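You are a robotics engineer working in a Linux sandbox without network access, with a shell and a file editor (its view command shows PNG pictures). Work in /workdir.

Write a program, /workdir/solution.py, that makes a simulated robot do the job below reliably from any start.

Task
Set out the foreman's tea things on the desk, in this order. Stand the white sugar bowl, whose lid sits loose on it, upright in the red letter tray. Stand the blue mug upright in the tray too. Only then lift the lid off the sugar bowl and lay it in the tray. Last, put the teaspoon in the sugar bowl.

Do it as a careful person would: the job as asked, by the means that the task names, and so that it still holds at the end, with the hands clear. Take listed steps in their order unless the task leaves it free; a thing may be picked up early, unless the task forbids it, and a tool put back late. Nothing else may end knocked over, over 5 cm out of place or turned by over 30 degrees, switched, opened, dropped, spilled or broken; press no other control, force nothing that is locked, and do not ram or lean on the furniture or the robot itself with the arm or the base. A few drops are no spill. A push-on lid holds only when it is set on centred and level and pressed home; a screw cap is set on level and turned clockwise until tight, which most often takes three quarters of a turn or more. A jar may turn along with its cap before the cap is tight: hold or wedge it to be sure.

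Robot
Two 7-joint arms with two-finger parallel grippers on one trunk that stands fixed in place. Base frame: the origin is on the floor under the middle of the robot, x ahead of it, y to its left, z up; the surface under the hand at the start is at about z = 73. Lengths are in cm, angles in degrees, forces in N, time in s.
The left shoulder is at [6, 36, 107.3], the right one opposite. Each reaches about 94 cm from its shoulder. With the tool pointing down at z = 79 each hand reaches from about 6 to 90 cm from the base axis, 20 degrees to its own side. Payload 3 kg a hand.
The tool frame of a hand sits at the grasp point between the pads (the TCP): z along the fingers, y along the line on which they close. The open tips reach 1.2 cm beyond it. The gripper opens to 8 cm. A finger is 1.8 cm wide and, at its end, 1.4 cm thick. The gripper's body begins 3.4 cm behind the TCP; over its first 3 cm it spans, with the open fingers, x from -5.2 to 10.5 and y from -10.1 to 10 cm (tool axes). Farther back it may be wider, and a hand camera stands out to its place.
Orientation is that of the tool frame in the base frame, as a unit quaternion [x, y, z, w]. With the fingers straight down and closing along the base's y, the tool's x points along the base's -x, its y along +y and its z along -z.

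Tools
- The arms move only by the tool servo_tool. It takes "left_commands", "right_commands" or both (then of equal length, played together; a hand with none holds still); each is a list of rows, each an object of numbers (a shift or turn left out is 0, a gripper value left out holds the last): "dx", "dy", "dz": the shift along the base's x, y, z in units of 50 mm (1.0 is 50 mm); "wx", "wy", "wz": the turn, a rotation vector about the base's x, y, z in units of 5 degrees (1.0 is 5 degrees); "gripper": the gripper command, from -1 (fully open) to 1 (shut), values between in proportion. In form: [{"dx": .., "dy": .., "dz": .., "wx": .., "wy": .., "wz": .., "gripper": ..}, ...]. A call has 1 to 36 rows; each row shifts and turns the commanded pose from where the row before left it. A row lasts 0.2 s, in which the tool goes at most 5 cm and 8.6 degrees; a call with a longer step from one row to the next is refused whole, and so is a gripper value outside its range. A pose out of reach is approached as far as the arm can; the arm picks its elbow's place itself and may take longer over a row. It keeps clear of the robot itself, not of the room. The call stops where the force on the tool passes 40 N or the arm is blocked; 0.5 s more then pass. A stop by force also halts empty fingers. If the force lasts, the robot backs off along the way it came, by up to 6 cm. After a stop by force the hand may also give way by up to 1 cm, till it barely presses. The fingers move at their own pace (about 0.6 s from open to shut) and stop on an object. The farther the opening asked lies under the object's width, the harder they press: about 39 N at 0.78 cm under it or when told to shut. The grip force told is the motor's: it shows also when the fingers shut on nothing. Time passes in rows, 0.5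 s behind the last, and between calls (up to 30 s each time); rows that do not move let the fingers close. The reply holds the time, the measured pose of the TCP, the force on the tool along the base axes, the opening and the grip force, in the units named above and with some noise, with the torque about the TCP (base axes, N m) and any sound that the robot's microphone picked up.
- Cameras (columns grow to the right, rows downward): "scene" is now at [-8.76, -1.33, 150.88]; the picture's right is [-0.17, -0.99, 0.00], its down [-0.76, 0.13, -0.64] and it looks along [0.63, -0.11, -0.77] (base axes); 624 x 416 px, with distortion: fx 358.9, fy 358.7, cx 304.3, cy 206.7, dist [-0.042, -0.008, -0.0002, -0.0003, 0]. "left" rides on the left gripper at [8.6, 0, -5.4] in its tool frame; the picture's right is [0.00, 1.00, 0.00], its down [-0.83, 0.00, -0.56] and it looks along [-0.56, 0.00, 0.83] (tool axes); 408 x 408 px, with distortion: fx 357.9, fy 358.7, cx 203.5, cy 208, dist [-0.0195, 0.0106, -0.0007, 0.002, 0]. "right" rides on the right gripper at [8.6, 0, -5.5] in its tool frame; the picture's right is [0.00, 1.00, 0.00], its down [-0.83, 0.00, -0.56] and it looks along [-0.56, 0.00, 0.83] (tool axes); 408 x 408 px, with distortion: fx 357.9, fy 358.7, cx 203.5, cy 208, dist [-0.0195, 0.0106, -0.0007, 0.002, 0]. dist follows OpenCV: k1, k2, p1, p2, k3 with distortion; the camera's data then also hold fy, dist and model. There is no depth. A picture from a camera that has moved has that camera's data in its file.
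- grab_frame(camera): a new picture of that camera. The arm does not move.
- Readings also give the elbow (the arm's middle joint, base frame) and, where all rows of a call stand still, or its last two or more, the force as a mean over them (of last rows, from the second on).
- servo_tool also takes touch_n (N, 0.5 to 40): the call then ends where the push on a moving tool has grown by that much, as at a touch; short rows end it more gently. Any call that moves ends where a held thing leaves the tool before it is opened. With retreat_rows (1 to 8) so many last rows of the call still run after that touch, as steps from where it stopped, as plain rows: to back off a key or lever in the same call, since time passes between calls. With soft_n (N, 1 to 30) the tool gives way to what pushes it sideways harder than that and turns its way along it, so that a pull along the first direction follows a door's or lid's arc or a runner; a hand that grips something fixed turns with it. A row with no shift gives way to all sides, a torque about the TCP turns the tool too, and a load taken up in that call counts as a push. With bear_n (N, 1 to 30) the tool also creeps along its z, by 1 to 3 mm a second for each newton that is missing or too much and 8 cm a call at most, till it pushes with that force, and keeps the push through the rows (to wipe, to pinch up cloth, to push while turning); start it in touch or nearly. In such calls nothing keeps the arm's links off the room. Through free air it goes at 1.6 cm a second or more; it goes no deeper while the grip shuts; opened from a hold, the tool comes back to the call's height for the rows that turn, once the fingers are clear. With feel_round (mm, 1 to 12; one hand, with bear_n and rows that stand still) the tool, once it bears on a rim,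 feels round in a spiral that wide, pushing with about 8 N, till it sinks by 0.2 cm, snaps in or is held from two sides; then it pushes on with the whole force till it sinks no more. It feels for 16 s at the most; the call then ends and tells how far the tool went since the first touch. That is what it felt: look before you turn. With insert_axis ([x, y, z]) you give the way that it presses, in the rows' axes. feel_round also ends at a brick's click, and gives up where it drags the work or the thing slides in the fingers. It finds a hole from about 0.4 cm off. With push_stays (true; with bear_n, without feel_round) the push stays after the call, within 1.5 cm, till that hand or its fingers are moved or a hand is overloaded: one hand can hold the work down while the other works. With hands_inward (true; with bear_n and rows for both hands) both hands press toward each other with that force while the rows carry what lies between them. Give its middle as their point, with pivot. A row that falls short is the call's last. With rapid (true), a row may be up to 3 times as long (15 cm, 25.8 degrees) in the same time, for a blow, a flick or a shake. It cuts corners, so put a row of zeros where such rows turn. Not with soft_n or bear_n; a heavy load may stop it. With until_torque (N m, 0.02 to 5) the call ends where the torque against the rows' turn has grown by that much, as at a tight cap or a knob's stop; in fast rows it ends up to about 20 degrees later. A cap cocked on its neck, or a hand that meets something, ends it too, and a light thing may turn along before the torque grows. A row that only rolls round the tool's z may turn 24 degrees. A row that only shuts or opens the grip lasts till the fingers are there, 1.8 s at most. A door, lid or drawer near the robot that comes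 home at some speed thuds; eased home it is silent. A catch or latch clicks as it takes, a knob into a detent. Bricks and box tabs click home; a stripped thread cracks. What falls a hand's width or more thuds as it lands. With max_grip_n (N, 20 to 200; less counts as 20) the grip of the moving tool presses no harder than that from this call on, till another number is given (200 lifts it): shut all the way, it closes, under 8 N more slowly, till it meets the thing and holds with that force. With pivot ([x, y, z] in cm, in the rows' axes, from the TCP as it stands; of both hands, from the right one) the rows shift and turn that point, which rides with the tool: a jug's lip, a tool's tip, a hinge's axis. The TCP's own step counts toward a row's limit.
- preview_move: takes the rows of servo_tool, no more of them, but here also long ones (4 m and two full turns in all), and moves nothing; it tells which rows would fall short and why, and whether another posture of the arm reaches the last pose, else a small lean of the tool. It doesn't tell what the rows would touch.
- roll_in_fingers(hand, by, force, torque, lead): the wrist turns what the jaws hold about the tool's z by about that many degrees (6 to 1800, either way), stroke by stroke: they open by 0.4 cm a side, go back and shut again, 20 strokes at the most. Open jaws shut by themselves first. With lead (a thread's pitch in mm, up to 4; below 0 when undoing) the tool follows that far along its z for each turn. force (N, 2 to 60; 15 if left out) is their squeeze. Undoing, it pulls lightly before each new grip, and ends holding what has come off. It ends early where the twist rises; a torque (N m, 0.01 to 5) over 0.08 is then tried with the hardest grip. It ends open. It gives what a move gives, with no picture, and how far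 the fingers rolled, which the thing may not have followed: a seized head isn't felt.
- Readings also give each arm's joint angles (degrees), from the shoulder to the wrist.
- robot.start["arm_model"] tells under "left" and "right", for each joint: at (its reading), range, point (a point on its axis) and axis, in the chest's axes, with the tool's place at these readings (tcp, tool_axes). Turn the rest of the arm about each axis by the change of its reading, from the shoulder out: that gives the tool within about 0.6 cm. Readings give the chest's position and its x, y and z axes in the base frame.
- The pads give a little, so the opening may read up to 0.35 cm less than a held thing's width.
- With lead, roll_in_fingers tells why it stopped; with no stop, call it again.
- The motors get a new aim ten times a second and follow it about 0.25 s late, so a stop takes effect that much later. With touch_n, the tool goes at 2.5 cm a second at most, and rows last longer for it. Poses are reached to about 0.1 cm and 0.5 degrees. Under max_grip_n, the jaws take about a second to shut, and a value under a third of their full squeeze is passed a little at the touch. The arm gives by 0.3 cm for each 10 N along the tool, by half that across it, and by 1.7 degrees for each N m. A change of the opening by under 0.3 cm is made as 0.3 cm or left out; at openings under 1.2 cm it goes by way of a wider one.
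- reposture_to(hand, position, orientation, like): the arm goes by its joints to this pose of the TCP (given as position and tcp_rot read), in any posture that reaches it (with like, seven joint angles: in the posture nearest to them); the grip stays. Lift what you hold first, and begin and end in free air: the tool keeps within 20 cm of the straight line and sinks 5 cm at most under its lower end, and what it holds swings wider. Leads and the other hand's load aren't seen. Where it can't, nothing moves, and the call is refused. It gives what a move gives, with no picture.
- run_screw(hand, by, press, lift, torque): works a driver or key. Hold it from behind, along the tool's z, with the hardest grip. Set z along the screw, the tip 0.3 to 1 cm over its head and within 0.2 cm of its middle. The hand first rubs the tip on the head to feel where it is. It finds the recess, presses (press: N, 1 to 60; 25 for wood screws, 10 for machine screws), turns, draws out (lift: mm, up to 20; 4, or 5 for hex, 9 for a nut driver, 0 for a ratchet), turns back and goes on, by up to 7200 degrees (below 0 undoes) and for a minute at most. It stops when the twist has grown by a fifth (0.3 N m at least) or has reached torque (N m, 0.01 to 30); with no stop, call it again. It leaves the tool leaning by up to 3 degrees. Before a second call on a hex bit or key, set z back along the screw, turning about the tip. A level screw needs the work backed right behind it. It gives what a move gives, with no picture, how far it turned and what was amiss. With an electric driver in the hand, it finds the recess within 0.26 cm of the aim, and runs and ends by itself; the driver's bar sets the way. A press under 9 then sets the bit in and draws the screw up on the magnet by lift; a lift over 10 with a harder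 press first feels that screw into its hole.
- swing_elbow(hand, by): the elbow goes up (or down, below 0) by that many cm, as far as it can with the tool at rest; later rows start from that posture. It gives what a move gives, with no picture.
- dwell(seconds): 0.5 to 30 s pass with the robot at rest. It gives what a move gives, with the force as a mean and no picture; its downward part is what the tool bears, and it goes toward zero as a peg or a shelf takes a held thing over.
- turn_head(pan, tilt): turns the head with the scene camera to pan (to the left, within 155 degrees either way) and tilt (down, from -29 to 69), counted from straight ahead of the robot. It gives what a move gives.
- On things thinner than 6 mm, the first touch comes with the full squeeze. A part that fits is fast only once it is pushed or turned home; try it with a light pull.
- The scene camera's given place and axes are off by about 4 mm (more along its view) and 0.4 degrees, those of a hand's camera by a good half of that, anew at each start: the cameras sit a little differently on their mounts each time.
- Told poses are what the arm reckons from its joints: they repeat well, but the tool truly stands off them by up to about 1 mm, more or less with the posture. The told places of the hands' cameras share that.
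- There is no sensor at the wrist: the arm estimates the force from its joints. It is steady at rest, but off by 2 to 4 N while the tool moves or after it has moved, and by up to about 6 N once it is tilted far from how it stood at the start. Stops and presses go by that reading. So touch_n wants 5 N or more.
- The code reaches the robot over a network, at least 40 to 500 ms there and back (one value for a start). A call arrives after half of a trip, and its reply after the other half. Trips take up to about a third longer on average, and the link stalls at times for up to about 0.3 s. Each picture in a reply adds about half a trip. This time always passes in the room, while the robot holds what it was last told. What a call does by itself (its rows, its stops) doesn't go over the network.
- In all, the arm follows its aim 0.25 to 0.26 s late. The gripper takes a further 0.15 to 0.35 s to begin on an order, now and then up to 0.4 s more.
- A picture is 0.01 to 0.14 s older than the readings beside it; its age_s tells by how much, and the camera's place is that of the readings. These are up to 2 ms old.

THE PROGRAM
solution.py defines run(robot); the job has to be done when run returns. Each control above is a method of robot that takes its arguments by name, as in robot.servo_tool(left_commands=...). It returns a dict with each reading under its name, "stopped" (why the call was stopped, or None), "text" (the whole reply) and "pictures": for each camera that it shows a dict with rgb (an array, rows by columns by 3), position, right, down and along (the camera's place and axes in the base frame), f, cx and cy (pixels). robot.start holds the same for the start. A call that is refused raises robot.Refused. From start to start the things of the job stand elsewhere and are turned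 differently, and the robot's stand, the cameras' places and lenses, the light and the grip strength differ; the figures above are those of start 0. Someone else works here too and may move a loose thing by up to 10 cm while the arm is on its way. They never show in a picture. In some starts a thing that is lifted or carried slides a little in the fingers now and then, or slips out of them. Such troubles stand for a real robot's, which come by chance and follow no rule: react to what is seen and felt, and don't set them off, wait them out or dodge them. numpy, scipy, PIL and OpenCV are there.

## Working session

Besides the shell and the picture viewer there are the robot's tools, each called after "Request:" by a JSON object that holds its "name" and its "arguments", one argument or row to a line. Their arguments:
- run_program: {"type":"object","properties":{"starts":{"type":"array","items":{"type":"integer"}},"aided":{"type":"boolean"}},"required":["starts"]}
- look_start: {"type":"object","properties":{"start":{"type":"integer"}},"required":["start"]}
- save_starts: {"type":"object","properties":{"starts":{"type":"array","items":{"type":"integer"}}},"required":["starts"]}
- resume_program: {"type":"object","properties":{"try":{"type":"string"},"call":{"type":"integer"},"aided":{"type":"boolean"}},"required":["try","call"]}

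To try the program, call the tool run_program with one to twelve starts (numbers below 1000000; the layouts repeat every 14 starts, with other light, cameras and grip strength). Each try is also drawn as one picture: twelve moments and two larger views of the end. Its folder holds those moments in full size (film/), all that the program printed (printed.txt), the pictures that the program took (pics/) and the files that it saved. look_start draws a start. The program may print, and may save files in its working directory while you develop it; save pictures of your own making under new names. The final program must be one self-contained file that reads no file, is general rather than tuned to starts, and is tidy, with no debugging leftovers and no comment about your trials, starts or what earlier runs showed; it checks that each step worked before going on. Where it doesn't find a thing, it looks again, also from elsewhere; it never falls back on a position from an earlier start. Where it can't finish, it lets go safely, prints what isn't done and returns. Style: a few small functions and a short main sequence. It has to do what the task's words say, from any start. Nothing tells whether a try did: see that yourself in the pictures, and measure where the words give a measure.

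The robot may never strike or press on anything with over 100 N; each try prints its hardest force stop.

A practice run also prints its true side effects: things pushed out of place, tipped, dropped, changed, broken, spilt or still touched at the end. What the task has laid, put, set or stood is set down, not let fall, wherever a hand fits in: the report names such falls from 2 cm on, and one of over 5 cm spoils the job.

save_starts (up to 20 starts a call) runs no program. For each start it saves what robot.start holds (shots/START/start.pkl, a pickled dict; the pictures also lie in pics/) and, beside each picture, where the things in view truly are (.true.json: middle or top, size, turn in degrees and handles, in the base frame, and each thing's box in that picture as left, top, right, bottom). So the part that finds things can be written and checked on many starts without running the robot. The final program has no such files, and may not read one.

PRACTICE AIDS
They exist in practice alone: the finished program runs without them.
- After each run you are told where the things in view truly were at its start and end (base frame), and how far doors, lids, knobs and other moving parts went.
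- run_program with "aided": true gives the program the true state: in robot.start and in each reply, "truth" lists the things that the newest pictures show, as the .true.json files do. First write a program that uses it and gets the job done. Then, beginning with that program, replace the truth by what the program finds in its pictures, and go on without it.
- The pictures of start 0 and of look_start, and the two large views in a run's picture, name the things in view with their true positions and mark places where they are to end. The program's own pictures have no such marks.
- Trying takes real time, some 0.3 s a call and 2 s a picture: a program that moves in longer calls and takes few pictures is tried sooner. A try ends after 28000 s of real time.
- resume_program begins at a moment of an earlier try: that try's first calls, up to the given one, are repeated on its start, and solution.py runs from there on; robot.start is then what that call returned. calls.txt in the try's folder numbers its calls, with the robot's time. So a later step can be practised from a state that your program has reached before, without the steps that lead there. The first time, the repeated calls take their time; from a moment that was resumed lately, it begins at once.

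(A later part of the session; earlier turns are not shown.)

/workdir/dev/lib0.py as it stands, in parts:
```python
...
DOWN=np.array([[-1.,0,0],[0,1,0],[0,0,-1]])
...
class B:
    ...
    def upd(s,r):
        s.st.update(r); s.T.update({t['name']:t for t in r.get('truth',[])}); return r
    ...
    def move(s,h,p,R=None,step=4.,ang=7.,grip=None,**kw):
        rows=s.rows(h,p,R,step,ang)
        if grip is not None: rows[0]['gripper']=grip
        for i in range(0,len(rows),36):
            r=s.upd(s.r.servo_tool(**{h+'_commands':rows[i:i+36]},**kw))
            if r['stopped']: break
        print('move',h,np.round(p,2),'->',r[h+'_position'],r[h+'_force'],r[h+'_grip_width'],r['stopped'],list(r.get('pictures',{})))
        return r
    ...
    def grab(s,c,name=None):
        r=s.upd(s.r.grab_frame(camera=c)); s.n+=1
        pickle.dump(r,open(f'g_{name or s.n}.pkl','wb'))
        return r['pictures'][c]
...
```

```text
  t 13.3 z 80.3 rel [ 0.1  0.  -3.1] 180.0 1 7.94 21.0 -3.3 
  t 14.4 z 82.4 rel [ 0.   0.  -3.1] 180.0 1 7.94 20.9 -3.3 
  t 15.5 z 84.4 rel [ 0.1 -0.1 -3.1] 180.0 0 7.94 21.1 -2.2 
  t 16.6 z 87.4 rel [ 0.  -0.  -3.1] 180.0 0 7.94 20.8 -4.2 
  t 17.9 z 87.3 rel [ 0.   0.1 -3.1] -180.0 1 7.94 20.2 -4.2 
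  t 19.1 z 87.5 rel [ 0.   0.  -3.1] -180.0 1 7.94 20.6 -3.5 
  t 20.4 z 87.3 rel [ 0.  -0.  -3.1] 180.0 0 7.94 20.6 -3.0 
  t 21.7 z 87.5 rel [ 0.1 -0.  -3.1] 180.0 0 7.94 20.7 -3.9 
  t 23.4 z 87.4 rel [ 0. -0. -3.] 180.0 1 7.94 21.2 -3.6 
  t 25.1 z 87.2 rel [ 0.1  0.1 -3. ] -180.0 0 7.94 21.0 -4.1 
  t 26.6 z 80.9 rel [ 0.1 -0.  -3. ] -180.0 0 7.94 20.3 -3.0 
move left [72.94  8.01 78.85] -> [72.99, 7.99, 79.34] [-1.0, 0.1, -3.0] 7.94 stopped in row 6 (left hand): the force on the tool changed by as much as was asked; the commanded pose now lies on the row's line, as far along as the tool got []
grip left 8 -> 8.01 0.0 [72.99, 7.99, 79.34] [-0.5, 0.4, -0.6] None
{'name': 'mug', 'centre': [67.3, 37.7, 77.7], 'size': [11.6, 7.8, 9.5], 'yaw': -2.0, 'tilt': 0, 'foot_top_z': [73.0, 82.5], 'handles': [[72.6, 37.6, 78.5]]}
grip left 0 -> 0.53 21.9 [65.3, 41.6, 81.09] [1.0, 0.0, 1.0] None
  t 44.6 z 81.1 rel [ 1.8 -3.8 -3.3] -4.0 1 0.53 21.9 1.0 
  t 45.6 z 81.8 rel [ 1.7 -3.8 -3.4] -6.0 2 0.53 22.4 -4.2 
  t 46.7 z 84.0 rel [ 1.7 -3.8 -3.3] -6.0 2 0.53 22.0 -3.6 
  t 47.6 z 86.0 rel [ 1.8 -3.8 -3.3] -5.0 1 0.53 21.5 -4.8 
  t 48.7 z 89.0 rel [ 1.7 -3.7 -3.4] -6.0 2 0.53 22.0 -3.2 
  t 50.0 z 92.0 rel [ 1.7 -3.8 -3.4] -6.0 2 0.53 22.2 -3.7 
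  t 51.2 z 91.9 rel [ 1.8 -3.8 -3.3] -5.0 1 0.53 22.2 -4.1 
  t 52.5 z 92.0 rel [ 1.7 -3.8 -3.3] -5.0 1 0.53 21.9 -4.4 
  t 53.8 z 92.0 rel [ 1.7 -3.7 -3.3] -6.0 2 0.53 22.2 -2.3 
  t 55.5 z 92.0 rel [ 1.8 -3.8 -3.4] -6.0 2 0.53 21.8 -3.5 
  t 57.2 z 92.0 rel [ 1.7 -3.7 -3.4] -5.0 2 0.53 22.1 -3.9 
  t 58.9 z 82.5 rel [ 1.8 -3.8 -3.3] -5.0 1 0.53 22.2 -2.5 
move left [65.4  41.47 80.5 ] -> [65.46, 41.55, 81.15] [-0.4, -0.3, -3.1] 0.53 stopped in row 6 (left hand): the force on the tool changed by as much as was asked; the commanded pose now lies on the row's line, as far along as the tool got []
grip left 4 -> 4.01 0.0 [65.38, 41.45, 81.17] [-0.9, 0.7, -0.1] None

start 7: the program ran to its end; ended at 59 s after 42 calls; force stops 0; side effects: none; picture: runs/005_start7/film.png
truly, at the start (base frame, cm): sugar bowl middle [73.0, 8.0, 76.2], turned 180.0 degrees; card tray top [66.8, -19.8, 73.4], turned -178.0 degrees; mug middle [66.6, 24.6, 77.7], turned 132.0 degrees; sugar bowl lid middle [73.0, 8.0, 80.6], turned -180.0 degrees; teaspoon middle [70.8, 39.9, 73.7], turned 149.0 degrees; letter tray middle [66.8, -19.8, 76.2], turned -178.0 degrees
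truly, at the end (base frame, cm): sugar bowl middle [73.0, 8.0, 76.2], turned -179.0 degrees; card tray top [66.8, -19.8, 73.4], turned -178.0 degrees; mug middle [66.6, 24.4, 77.7], turned 131.0 degrees; sugar bowl lid middle [73.0, 8.0, 80.6], turned -179.0 degrees; teaspoon middle [70.8, 39.9, 73.7], turned 149.0 degrees; letter tray middle [66.8, -19.8, 76.2], turned -178.0 degrees; monitor middle [108.0, 15.0, 94.3], turned -90.0 degrees
truly, parts that move: monitor power button slides from 0 (shut) to 2 (open) mm: -0 at the start, -0 to -0 on the way, -0 at the end
 lies on the row's line, as far along as the tool got []
  t 9.9 z 79.4 rel [ 0.   0.  -3.2] 180.0 0 7.99 0.1 1.4 
grip left 0 -> 7.91 40.2 [72.99, 7.97, 79.4] [-0.2, 0.2, 1.2] None
  t 12.5 z 79.4 rel [ 0.   0.  -3.1] -180.0 0 7.91 40.2 1.2 
  t 13.2 z 80.4 rel [-0.  -0.  -3.2] -179.0 1 7.91 40.2 -3.3 
  t 14.2 z 82.4 rel [-0.  -0.  -3.1] -179.0 1 7.91 39.9 -3.4 
  t 15.1 z 84.4 rel [ 0.   0.  -3.1] -179.0 0 7.91 39.5 -2.4 
  t 16.1 z 87.4 rel [ 0.   0.  -3.1] -179.0 1 7.91 40.2 -3.9 
  t 17.4 z 87.4 rel [ 0.   0.  -3.1] -180.0 1 7.91 40.2 -3.4 
  t 18.7 z 87.4 rel [ 0.   0.  -3.1] -180.0 1 7.91 40.8 -3.0 
  t 19.8 z 87.4 rel [ 0.  -0.  -3.1] -180.0 1 7.91 39.8 -1.1 
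  t 21.0 z 87.4 rel [ 0.  -0.  -3.2] -180.0 1 7.91 39.8 -3.0 
  t 22.7 z 87.4 rel [-0.  -0.  -3.1] -179.0 0 7.91 40.0 -4.3 
  t 24.5 z 87.5 rel [-0.  -0.  -3.2] -180.0 1 7.91 40.5 -2.6 
  t 25.8 z 80.8 rel [ 0.   0.  -3.1] -179.0 1 7.91 40.5 -0.8 
move left [72.99  7.97 78.9 ] -> [73.04, 7.95, 79.39] [-0.7, 0.2, -3.1] 7.91 stopped in row 5 (left hand): the force on the tool changed by as much as was asked; the commanded pose now lies on the row's line, as far along as the tool got []
grip left 8 -> 7.99 0.1 [72.94, 7.97, 79.42] [-0.8, -0.2, -0.8] None
{'name': 'mug', 'centre': [66.6, 24.6, 77.7], 'size': [11.6, 7.8, 9.5], 'yaw': 132.0, 'tilt': 0, 'foot_top_z': [73.0, 82.5], 'handles': [[63.0, 28.6, 78.5]]}
grip left 0 -> 0.46 44.2 [67.88, 19.52, 80.98] [0.4, 1.4, 2.2] None
  t 40.0 z 81.0 rel [-1.3  5.  -3.2] 131.0 1 0.46 44.2 2.2 
  t 41.0 z 82.0 rel [-1.3  4.9 -3.3] 131.0 2 0.46 44.5 -3.4 
  t 41.9 z 84.0 rel [-1.2  5.  -3.2] 131.0 1 0.46 43.2 -2.8 
  t 42.6 z 86.0 rel [-1.2  4.9 -3.3] 131.0 1 0.46 44.2 -3.1 
  t 44.0 z 89.0 rel [-1.2  5.  -3.3] 132.0 1 0.46 43.7 -4.1 
  t 45.2 z 92.0 rel [-1.2  5.  -3.3] 131.0 1 0.46 44.0 -2.9 
  t 46.3 z 92.0 rel [-1.2  4.9 -3.3] 131.0 1 0.46 43.8 -3.5 
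  t 47.5 z 91.9 rel [-1.2  4.9 -3.2] 131.0 1 0.46 44.1 -3.9 
  t 48.6 z 92.0 rel [-1.2  4.9 -3.3] 131.0 1 0.46 43.7 -1.6 
  t 50.4 z 92.0 rel [-1.2  5.  -3.3] 131.0 1 0.46 44.4 -3.3 
  t 51.9 z 92.0 rel [-1.2  4.9 -3.3] 131.0 1 0.46 43.5 -2.8 
  t 53.5 z 82.5 rel [-1.2  4.9 -3.3] 131.0 1 0.46 44.5 -2.5 
move left [67.87 19.49 80.5 ] -> [67.88, 19.51, 81.02] [0.0, 0.2, -2.3] 0.46 stopped in row 5 (left hand): the force on the tool changed by as much as was asked; the commanded pose now lies on the row's line, as far along as the tool got []
grip left 4 -> 3.96 0.0 [67.87, 19.51, 81.02] [0.0, 0.1, 0.0] None

start 8: the program ran to its end; ended at 62 s after 42 calls; force stops 0; side effects: none; picture: runs/005_start8/film.png
truly, at the start (base frame, cm): sugar bowl middle [73.0, 13.0, 76.2], turned 180.0 degrees; card tray top [70.2, -23.0, 73.4], turned -180.0 degrees; mug middle [66.4, 52.6, 77.7], turned 56.0 degrees; sugar bowl lid middle [73.0, 13.0, 80.6], turned -180.0 degrees; teaspoon middle [72.5, 24.5, 73.7], turned 7.0 degrees; letter tray middle [70.2, -23.0, 76.2], turned -180.0 degrees
truly, at the end (base frame, cm): sugar bowl middle [73.0, 13.0, 76.2], turned -180.0 degrees; card tray top [70.2, -23.0, 73.4], turned -180.0 degrees; mug middle [66.2, 52.3, 77.7], turned 55.0 degrees; sugar bowl lid middle [73.0, 13.1, 80.6], turned -180.0 degrees; teaspoon middle [72.5, 24.5, 73.7], turned 7.0 degrees; letter tray middle [70.2, -23.0, 76.2], turned -180.0 degrees; ring binder middle [105.0, 68.0, 88.9], turned -90.0 degrees
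truly, parts that move: monitor power button slides from 0 (shut) to 2 (open) mm: -0 at the start, -0 to -0 on the way, -0 at the end
ed pose now lies on the row's line, as far along as the tool got []
  t 9.3 z 79.3 rel [-0.  -0.  -3.1] -180.0 0 8.01 0.1 -0.1 
grip left 0 -> 7.92 32.0 [73.05, 13.01, 79.34] [0.3, 2.1, 0.0] None
  t 12.0 z 79.3 rel [-0. -0. -3.] -180.0 0 7.92 32.0 0.0 
  t 12.8 z 80.3 rel [-0.  -0.  -3.1] -180.0 0 7.92 32.6 -3.8 
  t 13.9 z 82.4 rel [-0. -0. -3.] -180.0 0 7.92 32.3 -3.7 
  t 14.8 z 84.3 rel [-0.   0.  -3.1] -180.0 0 7.92 31.9 -3.8 
  t 15.8 z 87.5 rel [-0.1 -0.  -3.3] -180.0 0 7.81 28.8 -3.8 
  t 17.0 z 87.4 rel [-0.  -0.  -3.3] -180.0 0 7.81 28.6 -3.0 
  t 18.3 z 87.2 rel [ 0.  -0.  -3.3] -180.0 0 7.81 28.9 -2.9 
  t 19.5 z 87.5 rel [-0.  -0.  -3.3] -180.0 0 7.81 28.6 -3.5 
  t 20.8 z 87.3 rel [-0.1 -0.  -3.4] -180.0 0 7.81 28.8 -4.9 
  t 22.6 z 87.3 rel [-0.1 -0.  -3.3] -180.0 0 7.81 28.9 -3.5 
  t 24.2 z 87.3 rel [-0.1  0.  -3.3] -180.0 0 7.81 28.9 -3.0 
  t 25.7 z 80.9 rel [-0.   0.  -3.3] -180.0 0 7.81 29.3 -3.0 
move left [73.05 13.01 78.84] -> [73.05, 12.99, 79.57] [-0.9, -0.5, -2.8] 7.81 stopped in row 6 (left hand): the force on the tool changed by as much as was asked; the commanded pose now lies on the row's line, as far along as the tool got []
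grip left 8 -> 8.01 0.0 [73.05, 12.99, 79.56] [-0.5, -0.3, -0.1] None
{'name': 'mug', 'centre': [66.4, 52.6, 77.7], 'size': [11.6, 7.8, 9.5], 'yaw': 56.0, 'tilt': 0, 'foot_top_z': [73.0, 82.5], 'handles': [[69.4, 57.0, 78.5]]}
grip left 0 -> 0.53 35.1 [65.28, 47.3, 81.08] [-0.2, 1.2, 1.6] None
  t 41.7 z 81.1 rel [ 0.9  5.2 -3.3] 58.0 0 0.53 35.1 1.6 
  t 42.7 z 82.0 rel [ 0.9  5.  -3.5] 58.0 2 0.53 35.5 -4.1 
  t 43.8 z 83.9 rel [ 0.9  5.1 -3.4] 58.0 1 0.53 35.5 -4.1 
  t 44.8 z 86.1 rel [ 0.9  5.1 -3.4] 58.0 1 0.53 35.4 -4.1 
  t 45.9 z 89.0 rel [ 0.9  5.1 -3.4] 58.0 1 0.53 35.1 -4.3 
  t 47.1 z 92.0 rel [ 0.9  5.  -3.4] 58.0 1 0.53 35.0 -3.1 
  t 48.6 z 92.0 rel [ 1.1  5.  -3.4] 55.0 1 0.48 35.2 -4.2 
  t 49.9 z 92.0 rel [ 1.   5.  -3.5] 55.0 2 0.48 34.7 -3.8 
  t 51.1 z 92.0 rel [ 0.9  5.1 -3.5] 55.0 1 0.48 34.6 -3.8 
  t 53.0 z 92.0 rel [ 1.   5.1 -3.5] 54.0 1 0.48 34.8 -3.2 
  t 54.9 z 92.0 rel [ 1.   5.1 -3.5] 55.0 2 0.48 34.8 -3.6 
  t 56.5 z 82.5 rel [ 1.   5.  -3.5] 55.0 1 0.48 35.2 -2.5 
move left [65.34 47.32 80.5 ] -> [65.31, 47.29, 81.19] [0.1, -0.1, -1.8] 0.48 stopped in row 5 (left hand): the force on the tool changed by as much as was asked; the commanded pose now lies on the row's line, as far along as the tool got []
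grip left 4 -> 3.98 0.1 [65.32, 47.33, 81.15] [0.2, -0.8, 0.1] None

start 12: the program ran to its end; ended at 58 s after 42 calls; force stops 0; side effects: none; picture: runs/005_start12/film.png
truly, at the start (base frame, cm): sugar bowl middle [73.0, 8.0, 76.2], turned 180.0 degrees; card tray top [70.1, -26.9, 73.4], turned -149.0 degrees; mug middle [67.7, 40.7, 77.7], turned -16.0 degrees; sugar bowl lid middle [73.0, 8.0, 80.6], turned 180.0 degrees; teaspoon middle [61.4, 23.8, 73.7], turned 109.0 degrees; letter tray middle [70.1, -26.9, 76.2], turned -149.0 degrees
truly, at the end (base frame, cm): sugar bowl middle [73.0, 8.0, 76.2], turned -180.0 degrees; card tray top [70.1, -26.9, 73.4], turned -149.0 degrees; mug middle [67.6, 40.9, 77.7], turned -18.0 degrees; sugar bowl lid middle [73.0, 8.0, 80.6], turned 180.0 degrees; teaspoon middle [61.4, 23.8, 73.7], turned 109.0 degrees; letter tray middle [70.1, -26.9, 76.2], turned -149.0 degrees; ring binder middle [105.0, 63.0, 88.9], turned -90.0 degrees
truly, parts that move: monitor power button slides from 0 (shut) to 2 (open) mm: -0 at the start, -0 to -0 on the way, -0 at the end
se now lies on the row's line, as far along as the tool got []
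  t 8.6 z 79.4 rel [ 0.   0.  -3.1] 180.0 0 7.99 0.0 0.2 
grip left 0 -> 7.92 28.7 [72.98, 8.0, 79.34] [-1.2, -0.5, -0.2] None
  t 11.1 z 79.3 rel [ 0.  0. -3.] 180.0 0 7.92 28.7 -0.2 
  t 12.1 z 80.4 rel [ 0.1  0.  -3.1] 180.0 0 7.92 28.3 -4.2 
  t 12.8 z 82.3 rel [ 0.  -0.  -3.1] 180.0 0 7.92 29.0 -1.4 
  t 13.8 z 84.3 rel [ 0.  -0.  -3.1] 180.0 0 7.92 28.8 -3.4 
  t 14.7 z 87.3 rel [ 0.   0.  -3.1] 180.0 0 7.92 28.9 -3.2 
  t 15.9 z 87.3 rel [ 0.  -0.1 -3.1] 180.0 0 7.92 28.7 -5.3 
  t 17.1 z 87.3 rel [ 0.  -0.  -3.1] -180.0 0 7.92 28.7 -2.5 
  t 18.2 z 87.4 rel [ 0.  -0.1 -3.1] 180.0 0 7.92 28.7 -2.9 
  t 19.4 z 87.3 rel [ 0.  -0.  -3.1] 180.0 0 7.92 29.1 -4.2 
  t 21.1 z 87.3 rel [-0.   0.  -3.1] -180.0 0 7.92 28.5 -3.4 
  t 22.8 z 87.4 rel [ 0.1  0.  -3. ] -180.0 0 7.92 29.1 -2.0 
  t 24.1 z 80.9 rel [ 0.  -0.  -3.1] 180.0 0 7.92 28.7 -4.0 
move left [72.98  8.   78.84] -> [72.94, 8.01, 79.34] [-1.9, 0.3, -4.0] 7.92 stopped in row 6 (left hand): the force on the tool changed by as much as was asked; the commanded pose now lies on the row's line, as far along as the tool got []
grip left 8 -> 7.99 0.1 [72.94, 8.0, 79.34] [-1.8, -0.1, -1.1] None
{'name': 'mug', 'centre': [67.7, 40.7, 77.7], 'size': [11.6, 7.8, 9.5], 'yaw': -16.0, 'tilt': 0, 'foot_top_z': [73.0, 82.5], 'handles': [[72.9, 39.2, 78.5]]}
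grip left 0 -> 0.58 31.1 [65.9, 44.94, 81.01] [1.5, -1.1, 1.7] None
  t 39.5 z 81.0 rel [ 1.7 -4.2 -3.2] -18.0 1 0.58 31.1 1.7 
  t 40.4 z 81.8 rel [ 1.7 -4.2 -3.3] -18.0 2 0.55 30.8 -1.9 
  t 41.3 z 84.0 rel [ 1.8 -4.1 -3.3] -18.0 1 0.55 30.2 -3.8 
  t 42.3 z 86.1 rel [ 1.8 -4.2 -3.3] -18.0 1 0.55 31.0 -3.8 
  t 43.2 z 88.9 rel [ 1.8 -4.1 -3.2] -18.0 2 0.55 30.7 -5.3 
  t 44.4 z 92.1 rel [ 1.8 -4.2 -3.3] -18.0 2 0.55 30.9 -4.5 
  t 45.5 z 92.0 rel [ 1.7 -4.2 -3.2] -18.0 1 0.55 31.0 -2.3 
  t 46.7 z 92.0 rel [ 1.7 -4.2 -3.2] -18.0 1 0.55 30.9 -3.4 
  t 47.9 z 92.0 rel [ 1.7 -4.1 -3.3] -18.0 2 0.55 31.0 -3.6 
  t 49.4 z 92.0 rel [ 1.7 -4.2 -3.2] -18.0 1 0.55 31.7 -3.0 
  t 51.3 z 92.0 rel [ 1.7 -4.1 -3.3] -18.0 2 0.55 31.3 -3.2 
  t 52.9 z 82.5 rel [ 1.8 -4.2 -3.2] -18.0 2 0.55 31.3 -1.1 
move left [65.87 44.92 80.5 ] -> [65.87, 44.98, 81.04] [-0.3, -0.6, -1.7] 0.55 stopped in row 6 (left hand): the force on the tool changed by as much as was asked; the commanded pose now lies on the row's line, as far along as the tool got []
grip left 4 -> 3.96 0.1 [65.85, 44.85, 81.05] [-0.3, -1.0, 0.1] None

start 14: the program ran to its end; ended at 57 s after 42 calls; force stops 0; side effects: none; picture: runs/005_start14/film.png
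truly, at the start (base frame, cm): sugar bowl middle [73.0, 3.0, 76.2], turned 180.0 degrees; card tray top [68.6, -41.1, 73.4], turned 170.0 degrees; mug middle [66.2, 22.2, 77.7], turned 176.0 degrees; sugar bowl lid middle [73.0, 3.0, 80.6], turned -180.0 degrees; teaspoon middle [65.2, 34.4, 73.7], turned -170.0 degrees; letter tray middle [68.6, -41.1, 76.2], turned 170.0 degrees
truly, at the end (base frame, cm): sugar bowl middle [73.0, 3.0, 76.2], turned 180.0 degrees; card tray top [68.6, -41.1, 73.4], turned 170.0 degrees; mug middle [66.3, 22.0, 77.7], turned 174.0 degrees; sugar bowl lid middle [73.0, 3.0, 80.6], turned 180.0 degrees; teaspoon middle [65.2, 34.4, 73.7], turned -170.0 degrees; letter tray middle [68.6, -41.1, 76.2], turned 170.0 degrees; monitor middle [108.0, 10.0, 94.3], turned -90.0 degrees
ed pose now lies on the row's line, as far along as the tool got []
  t 8.8 z 79.4 rel [-0.  -0.  -3.2] 180.0 0 8.0 0.0 0.1 
grip left 0 -> 7.88 25.9 [73.03, 3.03, 79.44] [-1.0, 1.8, 0.3] None
  t 11.4 z 79.4 rel [-0.  -0.  -3.1] 180.0 0 7.88 25.9 0.3 
  t 12.3 z 80.4 rel [-0.1 -0.  -3.2] 180.0 0 7.88 26.0 -4.9 
  t 13.1 z 82.4 rel [-0.  -0.  -3.2] 180.0 0 7.88 25.6 -3.3 
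  t 14.0 z 84.5 rel [-0.1 -0.  -3.3] 180.0 0 7.88 26.6 -4.3 
  t 15.0 z 87.4 rel [ 0.  -0.  -3.2] 180.0 0 7.88 25.7 -2.6 
  t 16.1 z 87.4 rel [ 0.   0.  -3.2] 180.0 0 7.88 26.2 -2.8 
  t 17.5 z 87.5 rel [ 0.   0.  -3.2] 180.0 0 7.88 25.9 -2.2 
  t 18.6 z 87.4 rel [ 0.  -0.  -3.2] 180.0 1 7.88 26.2 -3.0 
  t 19.8 z 87.5 rel [ 0.   0.  -3.2] 180.0 0 7.88 26.0 -3.6 
  t 21.7 z 87.4 rel [ 0.   0.  -3.2] -180.0 0 7.88 25.8 -3.4 
  t 23.3 z 87.4 rel [ 0.  -0.  -3.2] 180.0 0 7.88 26.2 -5.1 
  t 24.6 z 81.0 rel [ 0.   0.  -3.2] -180.0 0 7.88 26.7 -5.0 
move left [73.03  3.03 78.94] -> [73.0, 3.07, 79.46] [-1.0, 0.1, -2.0] 7.88 stopped in row 6 (left hand): the force on the tool changed by as much as was asked; the commanded pose now lies on the row's line, as far along as the tool got []
grip left 8 -> 8.0 0.0 [73.01, 3.07, 79.45] [-0.7, 1.0, 0.8] None
{'name': 'mug', 'centre': [66.2, 22.2, 77.7], 'size': [11.6, 7.8, 9.5], 'yaw': 176.0, 'tilt': 0, 'foot_top_z': [73.0, 82.5], 'handles': [[60.9, 22.6, 78.5]]}
grip left 0 -> 0.54 26.6 [68.12, 18.3, 81.21] [-1.2, 0.6, 1.2] None
  t 38.9 z 81.2 rel [-1.7  3.8 -3.4] 174.0 1 0.54 26.6 1.2 
  t 39.8 z 81.8 rel [-1.8  3.7 -3.5] 174.0 2 0.54 26.5 -5.6 
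  t 40.8 z 84.0 rel [-1.8  3.8 -3.4] 174.0 1 0.54 25.9 -5.8 
  t 41.5 z 86.0 rel [-1.8  3.7 -3.5] 174.0 2 0.54 26.3 -6.6 
  t 42.5 z 89.0 rel [-1.7  3.8 -3.4] 174.0 1 0.54 26.1 -4.9 
  t 43.7 z 92.0 rel [-1.8  3.7 -3.4] 174.0 1 0.54 25.9 -5.8 
  t 44.9 z 92.0 rel [-1.8  3.7 -3.5] 174.0 2 0.54 25.9 -4.1 
  t 46.0 z 91.9 rel [-1.7  3.8 -3.4] 174.0 1 0.54 26.4 -2.8 
  t 47.2 z 92.1 rel [-1.7  3.8 -3.5] 174.0 2 0.54 25.9 -4.5 
  t 48.8 z 91.9 rel [-1.8  3.8 -3.4] 174.0 2 0.54 26.5 -3.3 
  t 50.3 z 92.2 rel [-1.7  3.7 -3.5] 174.0 2 0.54 26.2 -4.5 
  t 51.9 z 82.5 rel [-1.7  3.7 -3.4] 174.0 2 0.54 26.1 -2.3 
move left [68.1  18.37 80.5 ] -> [68.06, 18.38, 81.27] [-0.9, -0.1, -2.4] 0.54 stopped in row 6 (left hand): the force on the tool changed by as much as was asked; the commanded pose now lies on the row's line, as far along as the tool got []
grip left 4 -> 4.04 0.0 [68.07, 18.39, 81.27] [-0.4, 1.1, 0.2] None

start 15: the program ran to its end; ended at 64 s after 42 calls; force stops 1, the hardest at 40 N; side effects: none; picture: runs/005_start15/film.png
truly, at the start (base frame, cm): sugar bowl middle [73.0, 13.0, 76.2], turned 180.0 degrees; card tray top [73.1, -27.0, 73.4], turned 10.0 degrees; mug middle [76.1, 48.8, 77.7], turned -43.0 degrees; sugar bowl lid middle [73.0, 13.0, 80.6], turned 180.0 degrees; teaspoon middle [78.3, 30.0, 73.7], turned 140.0 degrees; letter tray middle [73.1, -27.0, 76.2], turned 10.0 degrees
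truly, at the end (base frame, cm): sugar bowl middle [73.2, 12.3, 76.2], turned -178.0 degrees; card tray top [73.1, -27.0, 73.4], turned 10.0 degrees; mug middle [76.0, 49.2, 77.7], turned -44.0 degrees; sugar bowl lid middle [73.2, 12.4, 80.6], turned -178.0 degrees; teaspoon middle [78.3, 30.0, 73.7], turned 140.0 degrees; ring binder middle [105.0, 68.0, 88.9], turned -90.0 degrees; letter tray middle [73.1, -27.0, 76.2], turned 10.0 degrees
truly, parts that move: monitor power button slides from 0 (shut) to 2 (open) mm: -0 at the start, -0 to -0 on the way, -0 at the end
-0.4, -0.3] stopped in row 1 (left hand): the force on the tool passed its limit at 40 N (the readings are from after the stop); the commanded pose is now the measured one
  t 10.2 z 81.8 rel [-0.  -0.6 -5.6] -178.0 0 4.72 4.2 -0.3 
  t 11.2 z 82.8 rel [-0.  -0.6 -6.6] -178.0 0 5.51 0.1 -0.5 
  t 12.3 z 84.8 rel [ 0.  -0.6 -8.6] -178.0 0 5.51 0.0 -0.7 
  t 13.2 z 86.7 rel [ -0.   -0.6 -10.5] -178.0 0 5.51 0.1 0.3 
  t 14.3 z 89.9 rel [ -0.   -0.5 -13.7] -178.0 0 5.51 0.1 -0.4 
  t 15.6 z 89.7 rel [ -0.1   4.4 -13.5] -178.0 0 5.51 0.1 1.9 
  t 17.0 z 89.9 rel [  0.    9.4 -13.7] -178.0 0 5.51 0.1 2.0 
  t 18.3 z 89.8 rel [ -0.    4.4 -13.6] -178.0 0 5.51 0.1 -0.3 
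  t 19.6 z 89.7 rel [  0.   -0.6 -13.5] -178.0 0 5.51 0.1 -0.8 
  t 21.6 z 89.8 rel [ -0.    9.4 -13.6] -178.0 0 5.51 0.1 -0.4 
  t 23.5 z 89.8 rel [ -0.1  -0.6 -13.6] -178.0 0 5.51 0.1 -1.1 
  t 25.0 z 83.3 rel [-0.  -0.6 -7.1] -178.0 0 5.51 0.1 1.1 
move left [73.22 12.9  81.29] -> [73.19, 12.87, 81.54] [2.3, -0.2, 0.8] 5.51 stopped in row 6 (left hand): the force on the tool changed by as much as was asked; the commanded pose now lies on the row's line, as far along as the tool got []
grip left 8 -> 7.99 0.0 [73.19, 12.86, 81.54] [2.0, -0.1, 0.7] None
{'name': 'mug', 'centre': [76.1, 48.8, 77.7], 'size': [11.6, 7.8, 9.5], 'yaw': -43.0, 'tilt': 0, 'foot_top_z': [73.0, 82.5], 'handles': [[80.1, 45.1, 78.5]]}
grip left 0 -> 0.58 38.5 [74.73, 53.67, 81.2] [1.3, -0.7, 3.4] None
  t 42.5 z 81.2 rel [ 1.4 -4.8 -3.4] -43.0 1 0.58 38.5 3.4 
  t 43.5 z 81.7 rel [ 1.4 -4.8 -3.5] -44.0 2 0.58 39.1 -3.4 
  t 44.6 z 84.2 rel [ 1.4 -4.8 -3.5] -44.0 2 0.58 39.5 -4.0 
  t 45.7 z 86.0 rel [ 1.4 -4.8 -3.5] -44.0 2 0.58 39.2 -3.0 
  t 47.0 z 88.9 rel [ 1.4 -4.8 -3.4] -43.0 2 0.58 39.0 -3.4 
  t 48.3 z 92.1 rel [ 1.3 -4.8 -3.5] -44.0 1 0.58 39.0 -4.3 
  t 49.6 z 92.0 rel [ 1.4 -4.8 -3.5] -44.0 2 0.58 39.0 -1.7 
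  t 50.9 z 91.9 rel [ 1.4 -4.8 -3.4] -44.0 2 0.58 38.5 -4.1 
  t 52.5 z 92.0 rel [ 1.3 -4.8 -3.5] -44.0 2 0.58 38.9 -3.3 
  t 54.4 z 92.0 rel [ 1.4 -4.8 -3.5] -43.0 1 0.58 39.1 -3.2 
  t 56.1 z 92.0 rel [ 1.4 -4.8 -3.5] -44.0 2 0.58 39.1 -2.4 
  t 57.8 z 82.6 rel [ 1.4 -4.7 -3.5] -44.0 2 0.58 39.3 -1.8 
move left [74.71 53.8  80.5 ] -> [74.71, 53.82, 81.29] [-0.2, 0.0, -2.5] 0.58 stopped in row 6 (left hand): the force on the tool changed by as much as was asked; the commanded pose now lies on the row's line, as far along as the tool got []
grip left 4 -> 3.96 0.0 [74.73, 53.72, 81.27] [-0.1, 1.1, 0.0] None

start 17: the program ran to its end; ended at 64 s after 42 calls; force stops 0; side effects: none; picture: runs/005_start17/film.png
truly, at the start (base frame, cm): sugar bowl middle [73.0, 3.0, 76.2], turned 180.0 degrees; card tray top [71.2, -28.7, 73.4], turned 10.0 degrees; mug middle [61.0, 37.8, 77.7], turned 51.0 degrees; sugar bowl lid middle [73.0, 3.0, 80.6], turned 180.0 degrees; teaspoon middle [62.1, 19.0, 73.7], turned 108.0 degrees; letter tray middle [71.2, -28.7, 76.2], turned 10.0 degrees
truly, at the end (base frame, cm): sugar bowl middle [73.0, 3.0, 76.2], turned 180.0 degrees; card tray top [71.2, -28.7, 73.4], turned 10.0 degrees; mug middle [60.9, 37.5, 77.7], turned 51.0 degrees; sugar bowl lid middle [73.0, 3.0, 80.6], turned 180.0 degrees; teaspoon middle [62.1, 19.0, 73.7], turned 108.0 degrees; letter tray middle [71.2, -28.7, 76.2], turned 10.0 degrees
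truly, parts that move: monitor power button slides from 0 (shut) to 2 (open) mm: -0 at the start, -0 to -0 on the way, -0 at the end
s was asked; the commanded pose now lies on the row's line, as far along as the tool got []
  t 10.9 z 79.3 rel [ 0.   0.  -3.1] 180.0 0 8.0 0.0 -0.3 
grip left 0 -> 7.93 27.4 [72.95, 2.98, 79.31] [1.5, -0.6, 1.3] None
  t 14.3 z 79.3 rel [ 0.  0. -3.] 180.0 0 7.93 27.4 1.3 
  t 15.3 z 80.2 rel [-0.  -0.  -3.1] 180.0 0 7.93 28.0 -3.6 
  t 16.3 z 82.4 rel [-0.  0. -3.] 180.0 0 7.93 28.1 -4.3 
  t 17.2 z 84.3 rel [ 0.1 -0.  -3.1] 180.0 0 7.93 27.8 -4.5 
  t 18.2 z 87.4 rel [ 0.  0. -3.] 180.0 0 7.93 28.5 -3.5 
  t 19.4 z 87.4 rel [-0.   0.  -3.1] 180.0 0 7.93 27.5 -4.2 
  t 20.6 z 87.3 rel [ 0.   0.  -3.1] 180.0 0 7.93 28.1 -3.7 
  t 21.9 z 87.3 rel [ 0.  0. -3.] -180.0 0 7.93 28.2 -2.5 
  t 23.1 z 87.3 rel [ 0.  -0.  -3.1] 180.0 0 7.93 28.2 -2.9 
  t 24.9 z 87.3 rel [-0.   0.  -3.1] 180.0 0 7.93 27.9 -3.9 
  t 26.7 z 87.3 rel [-0.   0.  -3.1] -180.0 0 7.93 28.1 -3.0 
  t 28.1 z 80.8 rel [-0.  -0.  -3.1] 180.0 0 7.93 28.2 -2.0 
move left [72.95  2.98 78.81] -> [72.94, 2.97, 79.33] [1.2, 2.1, -4.0] 7.93 stopped in row 6 (left hand): the force on the tool changed by as much as was asked; the commanded pose now lies on the row's line, as far along as the tool got []
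grip left 8 -> 8.0 0.1 [72.95, 2.96, 79.34] [1.1, 1.9, -1.1] None
{'name': 'mug', 'centre': [61.0, 37.8, 77.7], 'size': [11.6, 7.8, 9.5], 'yaw': 51.0, 'tilt': 0, 'foot_top_z': [73.0, 82.5], 'handles': [[64.4, 41.9, 78.5]]}
grip left 0 -> 0.43 29.8 [59.83, 32.64, 81.12] [0.5, 2.2, 1.7] None
  t 44.1 z 81.1 rel [ 1.2  5.1 -3.3] 52.0 0 0.43 29.8 1.7 
  t 45.2 z 82.0 rel [ 1.1  5.  -3.5] 52.0 2 0.43 30.1 -3.9 
  t 46.2 z 84.0 rel [ 1.2  5.  -3.5] 52.0 1 0.43 30.3 -3.8 
  t 47.2 z 86.0 rel [ 1.1  5.  -3.5] 52.0 1 0.43 29.6 -3.7 
  t 48.3 z 89.0 rel [ 1.2  5.  -3.5] 52.0 1 0.43 30.0 -4.3 
  t 49.5 z 92.1 rel [ 1.2  5.  -3.5] 51.0 2 0.43 29.8 -4.0 
  t 50.8 z 92.0 rel [ 1.1  5.  -3.5] 52.0 2 0.43 29.9 -5.2 
  t 52.0 z 92.1 rel [ 1.1  5.  -3.4] 52.0 1 0.43 30.3 -4.7 
  t 53.2 z 91.9 rel [ 1.1  4.9 -3.4] 52.0 2 0.43 29.7 -3.5 
  t 54.8 z 92.0 rel [ 1.2  5.  -3.5] 52.0 2 0.43 30.3 -1.5 
  t 56.5 z 92.0 rel [ 1.1  4.9 -3.5] 52.0 1 0.43 29.7 -3.1 
  t 58.1 z 82.6 rel [ 1.1  5.  -3.5] 52.0 2 0.43 30.0 -1.9 
move left [59.8  32.62 80.5 ] -> [59.92, 32.6, 81.51] [-0.1, 1.4, -2.4] 0.43 stopped in row 6 (left hand): the force on the tool changed by as much as was asked; the commanded pose now lies on the row's line, as far along as the tool got []
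grip left 4 -> 4.03 0.0 [59.82, 32.61, 81.51] [-0.6, 1.5, -0.9] None

start 20: the program ran to its end; ended at 57 s after 42 calls; force stops 0; side effects: none; picture: runs/005_start20/film.png
truly, at the start (base frame, cm): sugar bowl middle [73.0, 8.0, 76.2], turned 180.0 degrees; card tray top [69.2, -20.1, 73.4], turned 85.0 degrees; mug middle [67.3, 37.7, 77.7], turned -2.0 degrees; sugar bowl lid middle [73.0, 8.0, 80.6], turned 180.0 degrees; teaspoon middle [81.6, 32.2, 73.7], turned -5.0 degrees; letter tray middle [69.2, -20.1, 76.2], turned 85.0 degrees
truly, at the end (base frame, cm): sugar bowl middle [73.0, 8.0, 76.2], turned -180.0 degrees; card tray top [69.2, -20.1, 73.4], turned 85.0 degrees; mug middle [70.0, 33.0, 77.7], turned -4.0 degrees; sugar bowl lid middle [73.0, 8.1, 80.6], turned 180.0 degrees; teaspoon middle [81.6, 32.2, 73.7], turned -5.0 degrees; letter tray middle [69.2, -20.1, 76.2], turned 85.0 degrees
[73.   8.  76.2]
move left [73.   8.  78.5] -> [73.02, 8.06, 80.69] [0.0, 0.5, 1.3] 8.02 stopped in row 6 (left hand): the force on the tool changed by as much as was asked; the commanded pose now lies on the row's line, as far along as the tool got []
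  t 8.2 z 80.7 rel [-0.  -0.1 -4.5] -180.0 0 8.02 0.1 1.3 
grip left 0 -> 7.68 44.7 [73.01, 8.04, 80.7] [0.0, 0.0, 0.7] None
  t 10.8 z 80.7 rel [-0.  -0.  -4.5] -180.0 0 7.68 44.7 0.7 
  t 11.7 z 81.7 rel [ 0.  -0.  -5.5] -180.0 0 7.68 45.0 0.1 
  t 12.7 z 83.7 rel [ 0.  -0.1 -7.5] -180.0 0 7.68 45.5 -0.5 
  t 13.6 z 85.8 rel [-0.  -0.  -9.6] -180.0 0 7.68 44.4 -0.5 
  t 14.6 z 88.6 rel [ -0.   -0.1 -12.4] -180.0 0 7.68 45.3 -1.2 
  t 15.8 z 88.7 rel [ -0.    4.9 -12.5] -180.0 0 7.68 45.3 -1.0 
  t 16.9 z 88.7 rel [  0.   10.  -12.5] -180.0 0 7.68 44.7 -0.4 
  t 18.1 z 88.7 rel [  0.    5.  -12.5] -180.0 0 7.68 45.1 -1.9 
  t 19.3 z 88.7 rel [  0.    0.  -12.5] -180.0 0 7.68 45.2 0.7 
  t 20.9 z 88.8 rel [ -0.    9.8 -12.5] -180.0 0 7.68 45.0 -1.2 
  t 22.4 z 88.6 rel [  0.1   0.  -12.4] -180.0 0 7.68 44.6 -0.4 
  t 23.8 z 82.3 rel [-0.2 -0.  -6.1] -180.0 0 7.68 44.6 -1.2 
move left [73.01  8.04 80.2 ] -> [73.05, 8.04, 80.71] [0.4, -1.2, 0.7] 7.68 stopped in row 6 (left hand): the force on the tool changed by as much as was asked; the commanded pose now lies on the row's line, as far along as the tool got []
grip left 8 -> 8.02 0.1 [73.05, 8.04, 80.71] [0.3, -1.3, 0.4] None
{'name': 'mug', 'centre': [67.3, 37.7, 77.7], 'size': [11.6, 7.8, 9.5], 'yaw': -2.0, 'tilt': 0, 'foot_top_z': [73.0, 82.5], 'handles': [[72.7, 37.5, 78.5]]}
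grip left 0 -> 0.0 34.5 [65.42, 41.46, 80.99] [0.2, 0.0, 0.0] None
  t 38.6 z 81.0 rel [ 4.6 -8.5 -3.3] -4.0 0 0.0 34.5 0.0 
  t 39.4 z 82.0 rel [ 4.6 -8.5 -4.3] -4.0 0 0.0 34.9 -0.1 
  t 40.4 z 84.0 rel [ 4.6 -8.5 -6.3] -4.0 0 0.0 34.7 0.4 
  t 41.1 z 85.9 rel [ 4.6 -8.5 -8.2] -4.0 0 0.0 35.2 -0.4 
  t 42.1 z 89.1 rel [  4.6  -8.5 -11.4] -4.0 0 0.0 34.3 -0.3 
  t 43.3 z 92.0 rel [  4.7  -3.5 -14.2] -4.0 0 0.0 35.0 -0.9 
  t 44.5 z 92.1 rel [  4.5   1.6 -14.4] -4.0 0 0.0 34.6 -1.1 
  t 45.6 z 92.1 rel [  4.7  -3.5 -14.4] -4.0 0 0.0 34.8 -0.1 
  t 46.8 z 92.0 rel [  4.6  -8.5 -14.2] -4.0 0 0.0 34.4 0.4 
  t 48.6 z 92.0 rel [  4.6   1.6 -14.2] -4.0 0 0.0 34.7 0.5 
  t 50.3 z 92.1 rel [  4.6  -8.4 -14.4] -4.0 0 0.0 34.8 -0.1 
  t 51.9 z 82.4 rel [ 4.5 -8.5 -4.7] -4.0 0 0.0 34.7 0.5 
grip left 4 -> 3.99 0.0 [65.34, 41.48, 80.53] [-0.2, 0.0, -0.3] None

start 21: the program ran to its end; ended at 71 s after 42 calls; force stops 0; side effects: none; picture: runs/005_start21/film.png
truly, at the start (base frame, cm): sugar bowl middle [73.0, 8.0, 76.2], turned 180.0 degrees; card tray top [66.8, -19.8, 73.4], turned -178.0 degrees; mug middle [66.6, 24.6, 77.7], turned 132.0 degrees; sugar bowl lid middle [73.0, 8.0, 80.6], turned -180.0 degrees; teaspoon middle [70.8, 39.9, 73.7], turned 149.0 degrees; letter tray middle [66.8, -19.8, 76.2], turned -178.0 degrees
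truly, at the end (base frame, cm): sugar bowl middle [72.9, 8.0, 76.2], turned 180.0 degrees; card tray top [66.8, -19.8, 73.4], turned -178.0 degrees; mug middle [66.6, 24.4, 77.7], turned 132.0 degrees; sugar bowl lid middle [72.9, 8.0, 80.6], turned 180.0 degrees; teaspoon middle [70.8, 39.9, 73.7], turned 149.0 degrees; letter tray middle [66.8, -19.8, 76.2], turned -178.0 degrees; monitor middle [108.0, 15.0, 94.3], turned -90.0 degrees
commanded pose now lies on the row's line, as far along as the tool got []
  t 11.7 z 79.3 rel [-0.1 -0.1 -3.1] -180.0 0 7.99 0.0 0.1 
grip left 0 -> 7.95 23.4 [73.0, 8.06, 79.33] [-1.2, 0.2, 0.0] None
  t 14.6 z 79.3 rel [ 0.  -0.1 -3.1] 180.0 0 7.95 23.4 0.0 
  t 15.8 z 80.4 rel [-0.  -0.1 -3.1] 180.0 0 7.95 23.3 -1.9 
  t 16.9 z 82.2 rel [-0.1  0.  -3. ] 180.0 0 7.95 22.9 -3.0 
  t 18.1 z 84.4 rel [-0.  -0.1 -3.1] 180.0 0 7.95 23.8 -2.3 
  t 19.3 z 87.3 rel [-0.1  0.  -3.1] 180.0 0 7.95 23.1 -0.8 
  t 20.8 z 87.3 rel [ 0.   0.  -3.1] 180.0 0 7.95 23.0 -1.4 
  t 22.2 z 87.3 rel [-0. -0. -3.] 180.0 1 7.95 23.8 -2.3 
  t 23.8 z 87.4 rel [-0.1 -0.  -3.1] 180.0 0 7.95 23.4 -1.8 
  t 25.3 z 87.3 rel [-0.  -0.1 -3.1] 180.0 0 7.95 23.8 -2.4 
  t 27.3 z 87.4 rel [-0. -0. -3.] 180.0 0 7.95 23.6 -1.4 
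  t 29.1 z 87.4 rel [-0.  -0.  -3.1] -180.0 0 7.95 23.3 -3.4 
  t 30.8 z 80.8 rel [-0.   0.  -3.1] 180.0 0 7.95 23.2 -2.3 
move left [73.    8.06 78.83] -> [73.05, 7.99, 79.34] [1.3, 1.5, -2.2] 7.92 stopped in row 5 (left hand): the force on the tool changed by as much as was asked; the commanded pose now lies on the row's line, as far along as the tool got []
grip left 8 -> 7.99 0.1 [72.95, 8.02, 79.35] [0.4, 0.6, 1.1] None
{'name': 'mug', 'centre': [66.6, 24.6, 77.7], 'size': [11.6, 7.8, 9.5], 'yaw': 132.0, 'tilt': 0, 'foot_top_z': [73.0, 82.5], 'handles': [[63.0, 28.6, 78.5]]}
grip left 0 -> 0.46 25.5 [67.88, 19.45, 81.0] [-0.9, 0.4, 2.0] None
  t 48.0 z 81.0 rel [-1.3  4.9 -3.2] 132.0 0 0.46 25.5 2.0 
  t 49.2 z 81.9 rel [-1.3  4.9 -3.4] 132.0 2 0.46 24.2 -1.4 
  t 50.5 z 84.1 rel [-1.3  4.9 -3.3] 132.0 1 0.46 24.8 -1.8 
  t 51.6 z 85.9 rel [-1.2  4.9 -3.3] 132.0 1 0.46 25.2 -2.9 
  t 52.8 z 89.0 rel [-1.3  4.9 -3.3] 132.0 1 0.46 25.1 -2.9 
  t 54.3 z 92.0 rel [-1.3  4.9 -3.3] 132.0 1 0.46 24.8 -4.0 
  t 55.7 z 91.9 rel [-1.3  4.9 -3.4] 132.0 2 0.46 25.4 -1.8 
  t 57.1 z 92.1 rel [-1.3  4.9 -3.3] 132.0 1 0.46 24.8 -2.6 
  t 58.6 z 91.9 rel [-1.3  4.9 -3.3] 132.0 1 0.46 24.8 -3.1 
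  t 60.6 z 92.0 rel [-1.2  4.9 -3.3] 132.0 1 0.46 24.9 -2.6 
  t 62.8 z 91.9 rel [-1.2  4.9 -3.3] 132.0 2 0.46 25.2 -3.7 
  t 64.6 z 82.6 rel [-1.2  4.9 -3.4] 132.0 1 0.46 24.7 -2.2 
move left [67.87 19.49 80.5 ] -> [67.88, 19.53, 81.09] [0.1, 0.6, -3.1] 0.46 stopped in row 6 (left hand): the force on the tool changed by as much as was asked; the commanded pose now lies on the row's line, as far along as the tool got []
grip left 4 -> 3.96 0.2 [67.78, 19.54, 81.11] [0.2, 0.3, -0.6] None
```

```bash
cd /workdir; cat dev/lib0.py | sed "s/        print('move'/        if r['stopped']: print('move'/" > solution.py; cat >> solution.py <<'E'
def run(robot):
    b=B(robot)
    b.move('left',[35,48,108],DOWN); b.move('right',[35,-48,108],DOWN)
    b.upd(robot.turn_head(pan=0,tilt=45))
    b.grab('scene','scene')
    b.move('left',[54,45,116],DOWN); b.grab('left','l0')
    b.move('left',[54,15,116],DOWN); b.grab('left','l1')
    b.move('left',[35,48,108],DOWN)
    b.move('right',[54,-10,116],DOWN); b.grab('right','r0')
    b.move('right',[54,-35,116],DOWN); b.grab('right','r1')
    pickle.dump(b.T,open('truth.pkl','wb'))
    if abs(robot.start['left_position'][0]-59.4)<.01:
        for d in ([0,1,0],[0,0,0],[0,0,0],[0,0,-1],[0,0,0],[0,.01,0],[0,0,0],[0,.01,0],[0,-.02,0],[0,0,-.1],[0,0,-.1]):
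            r=robot.servo_tool(right_commands=[dict(dx=d[0],dy=d[1],dz=d[2])]); print(d,r['right_position'])
        for w in (21,24,27,-21,-24,-27):
            print(w*5,robot.preview_move(right_commands=[dict(wz=w)])['text'][:150])
        for w in (40,43): print(w*5,robot.preview_move(right_commands=[dict(wz=w/2)]*2)['text'][:150])
E
```

```text
(no output)
```

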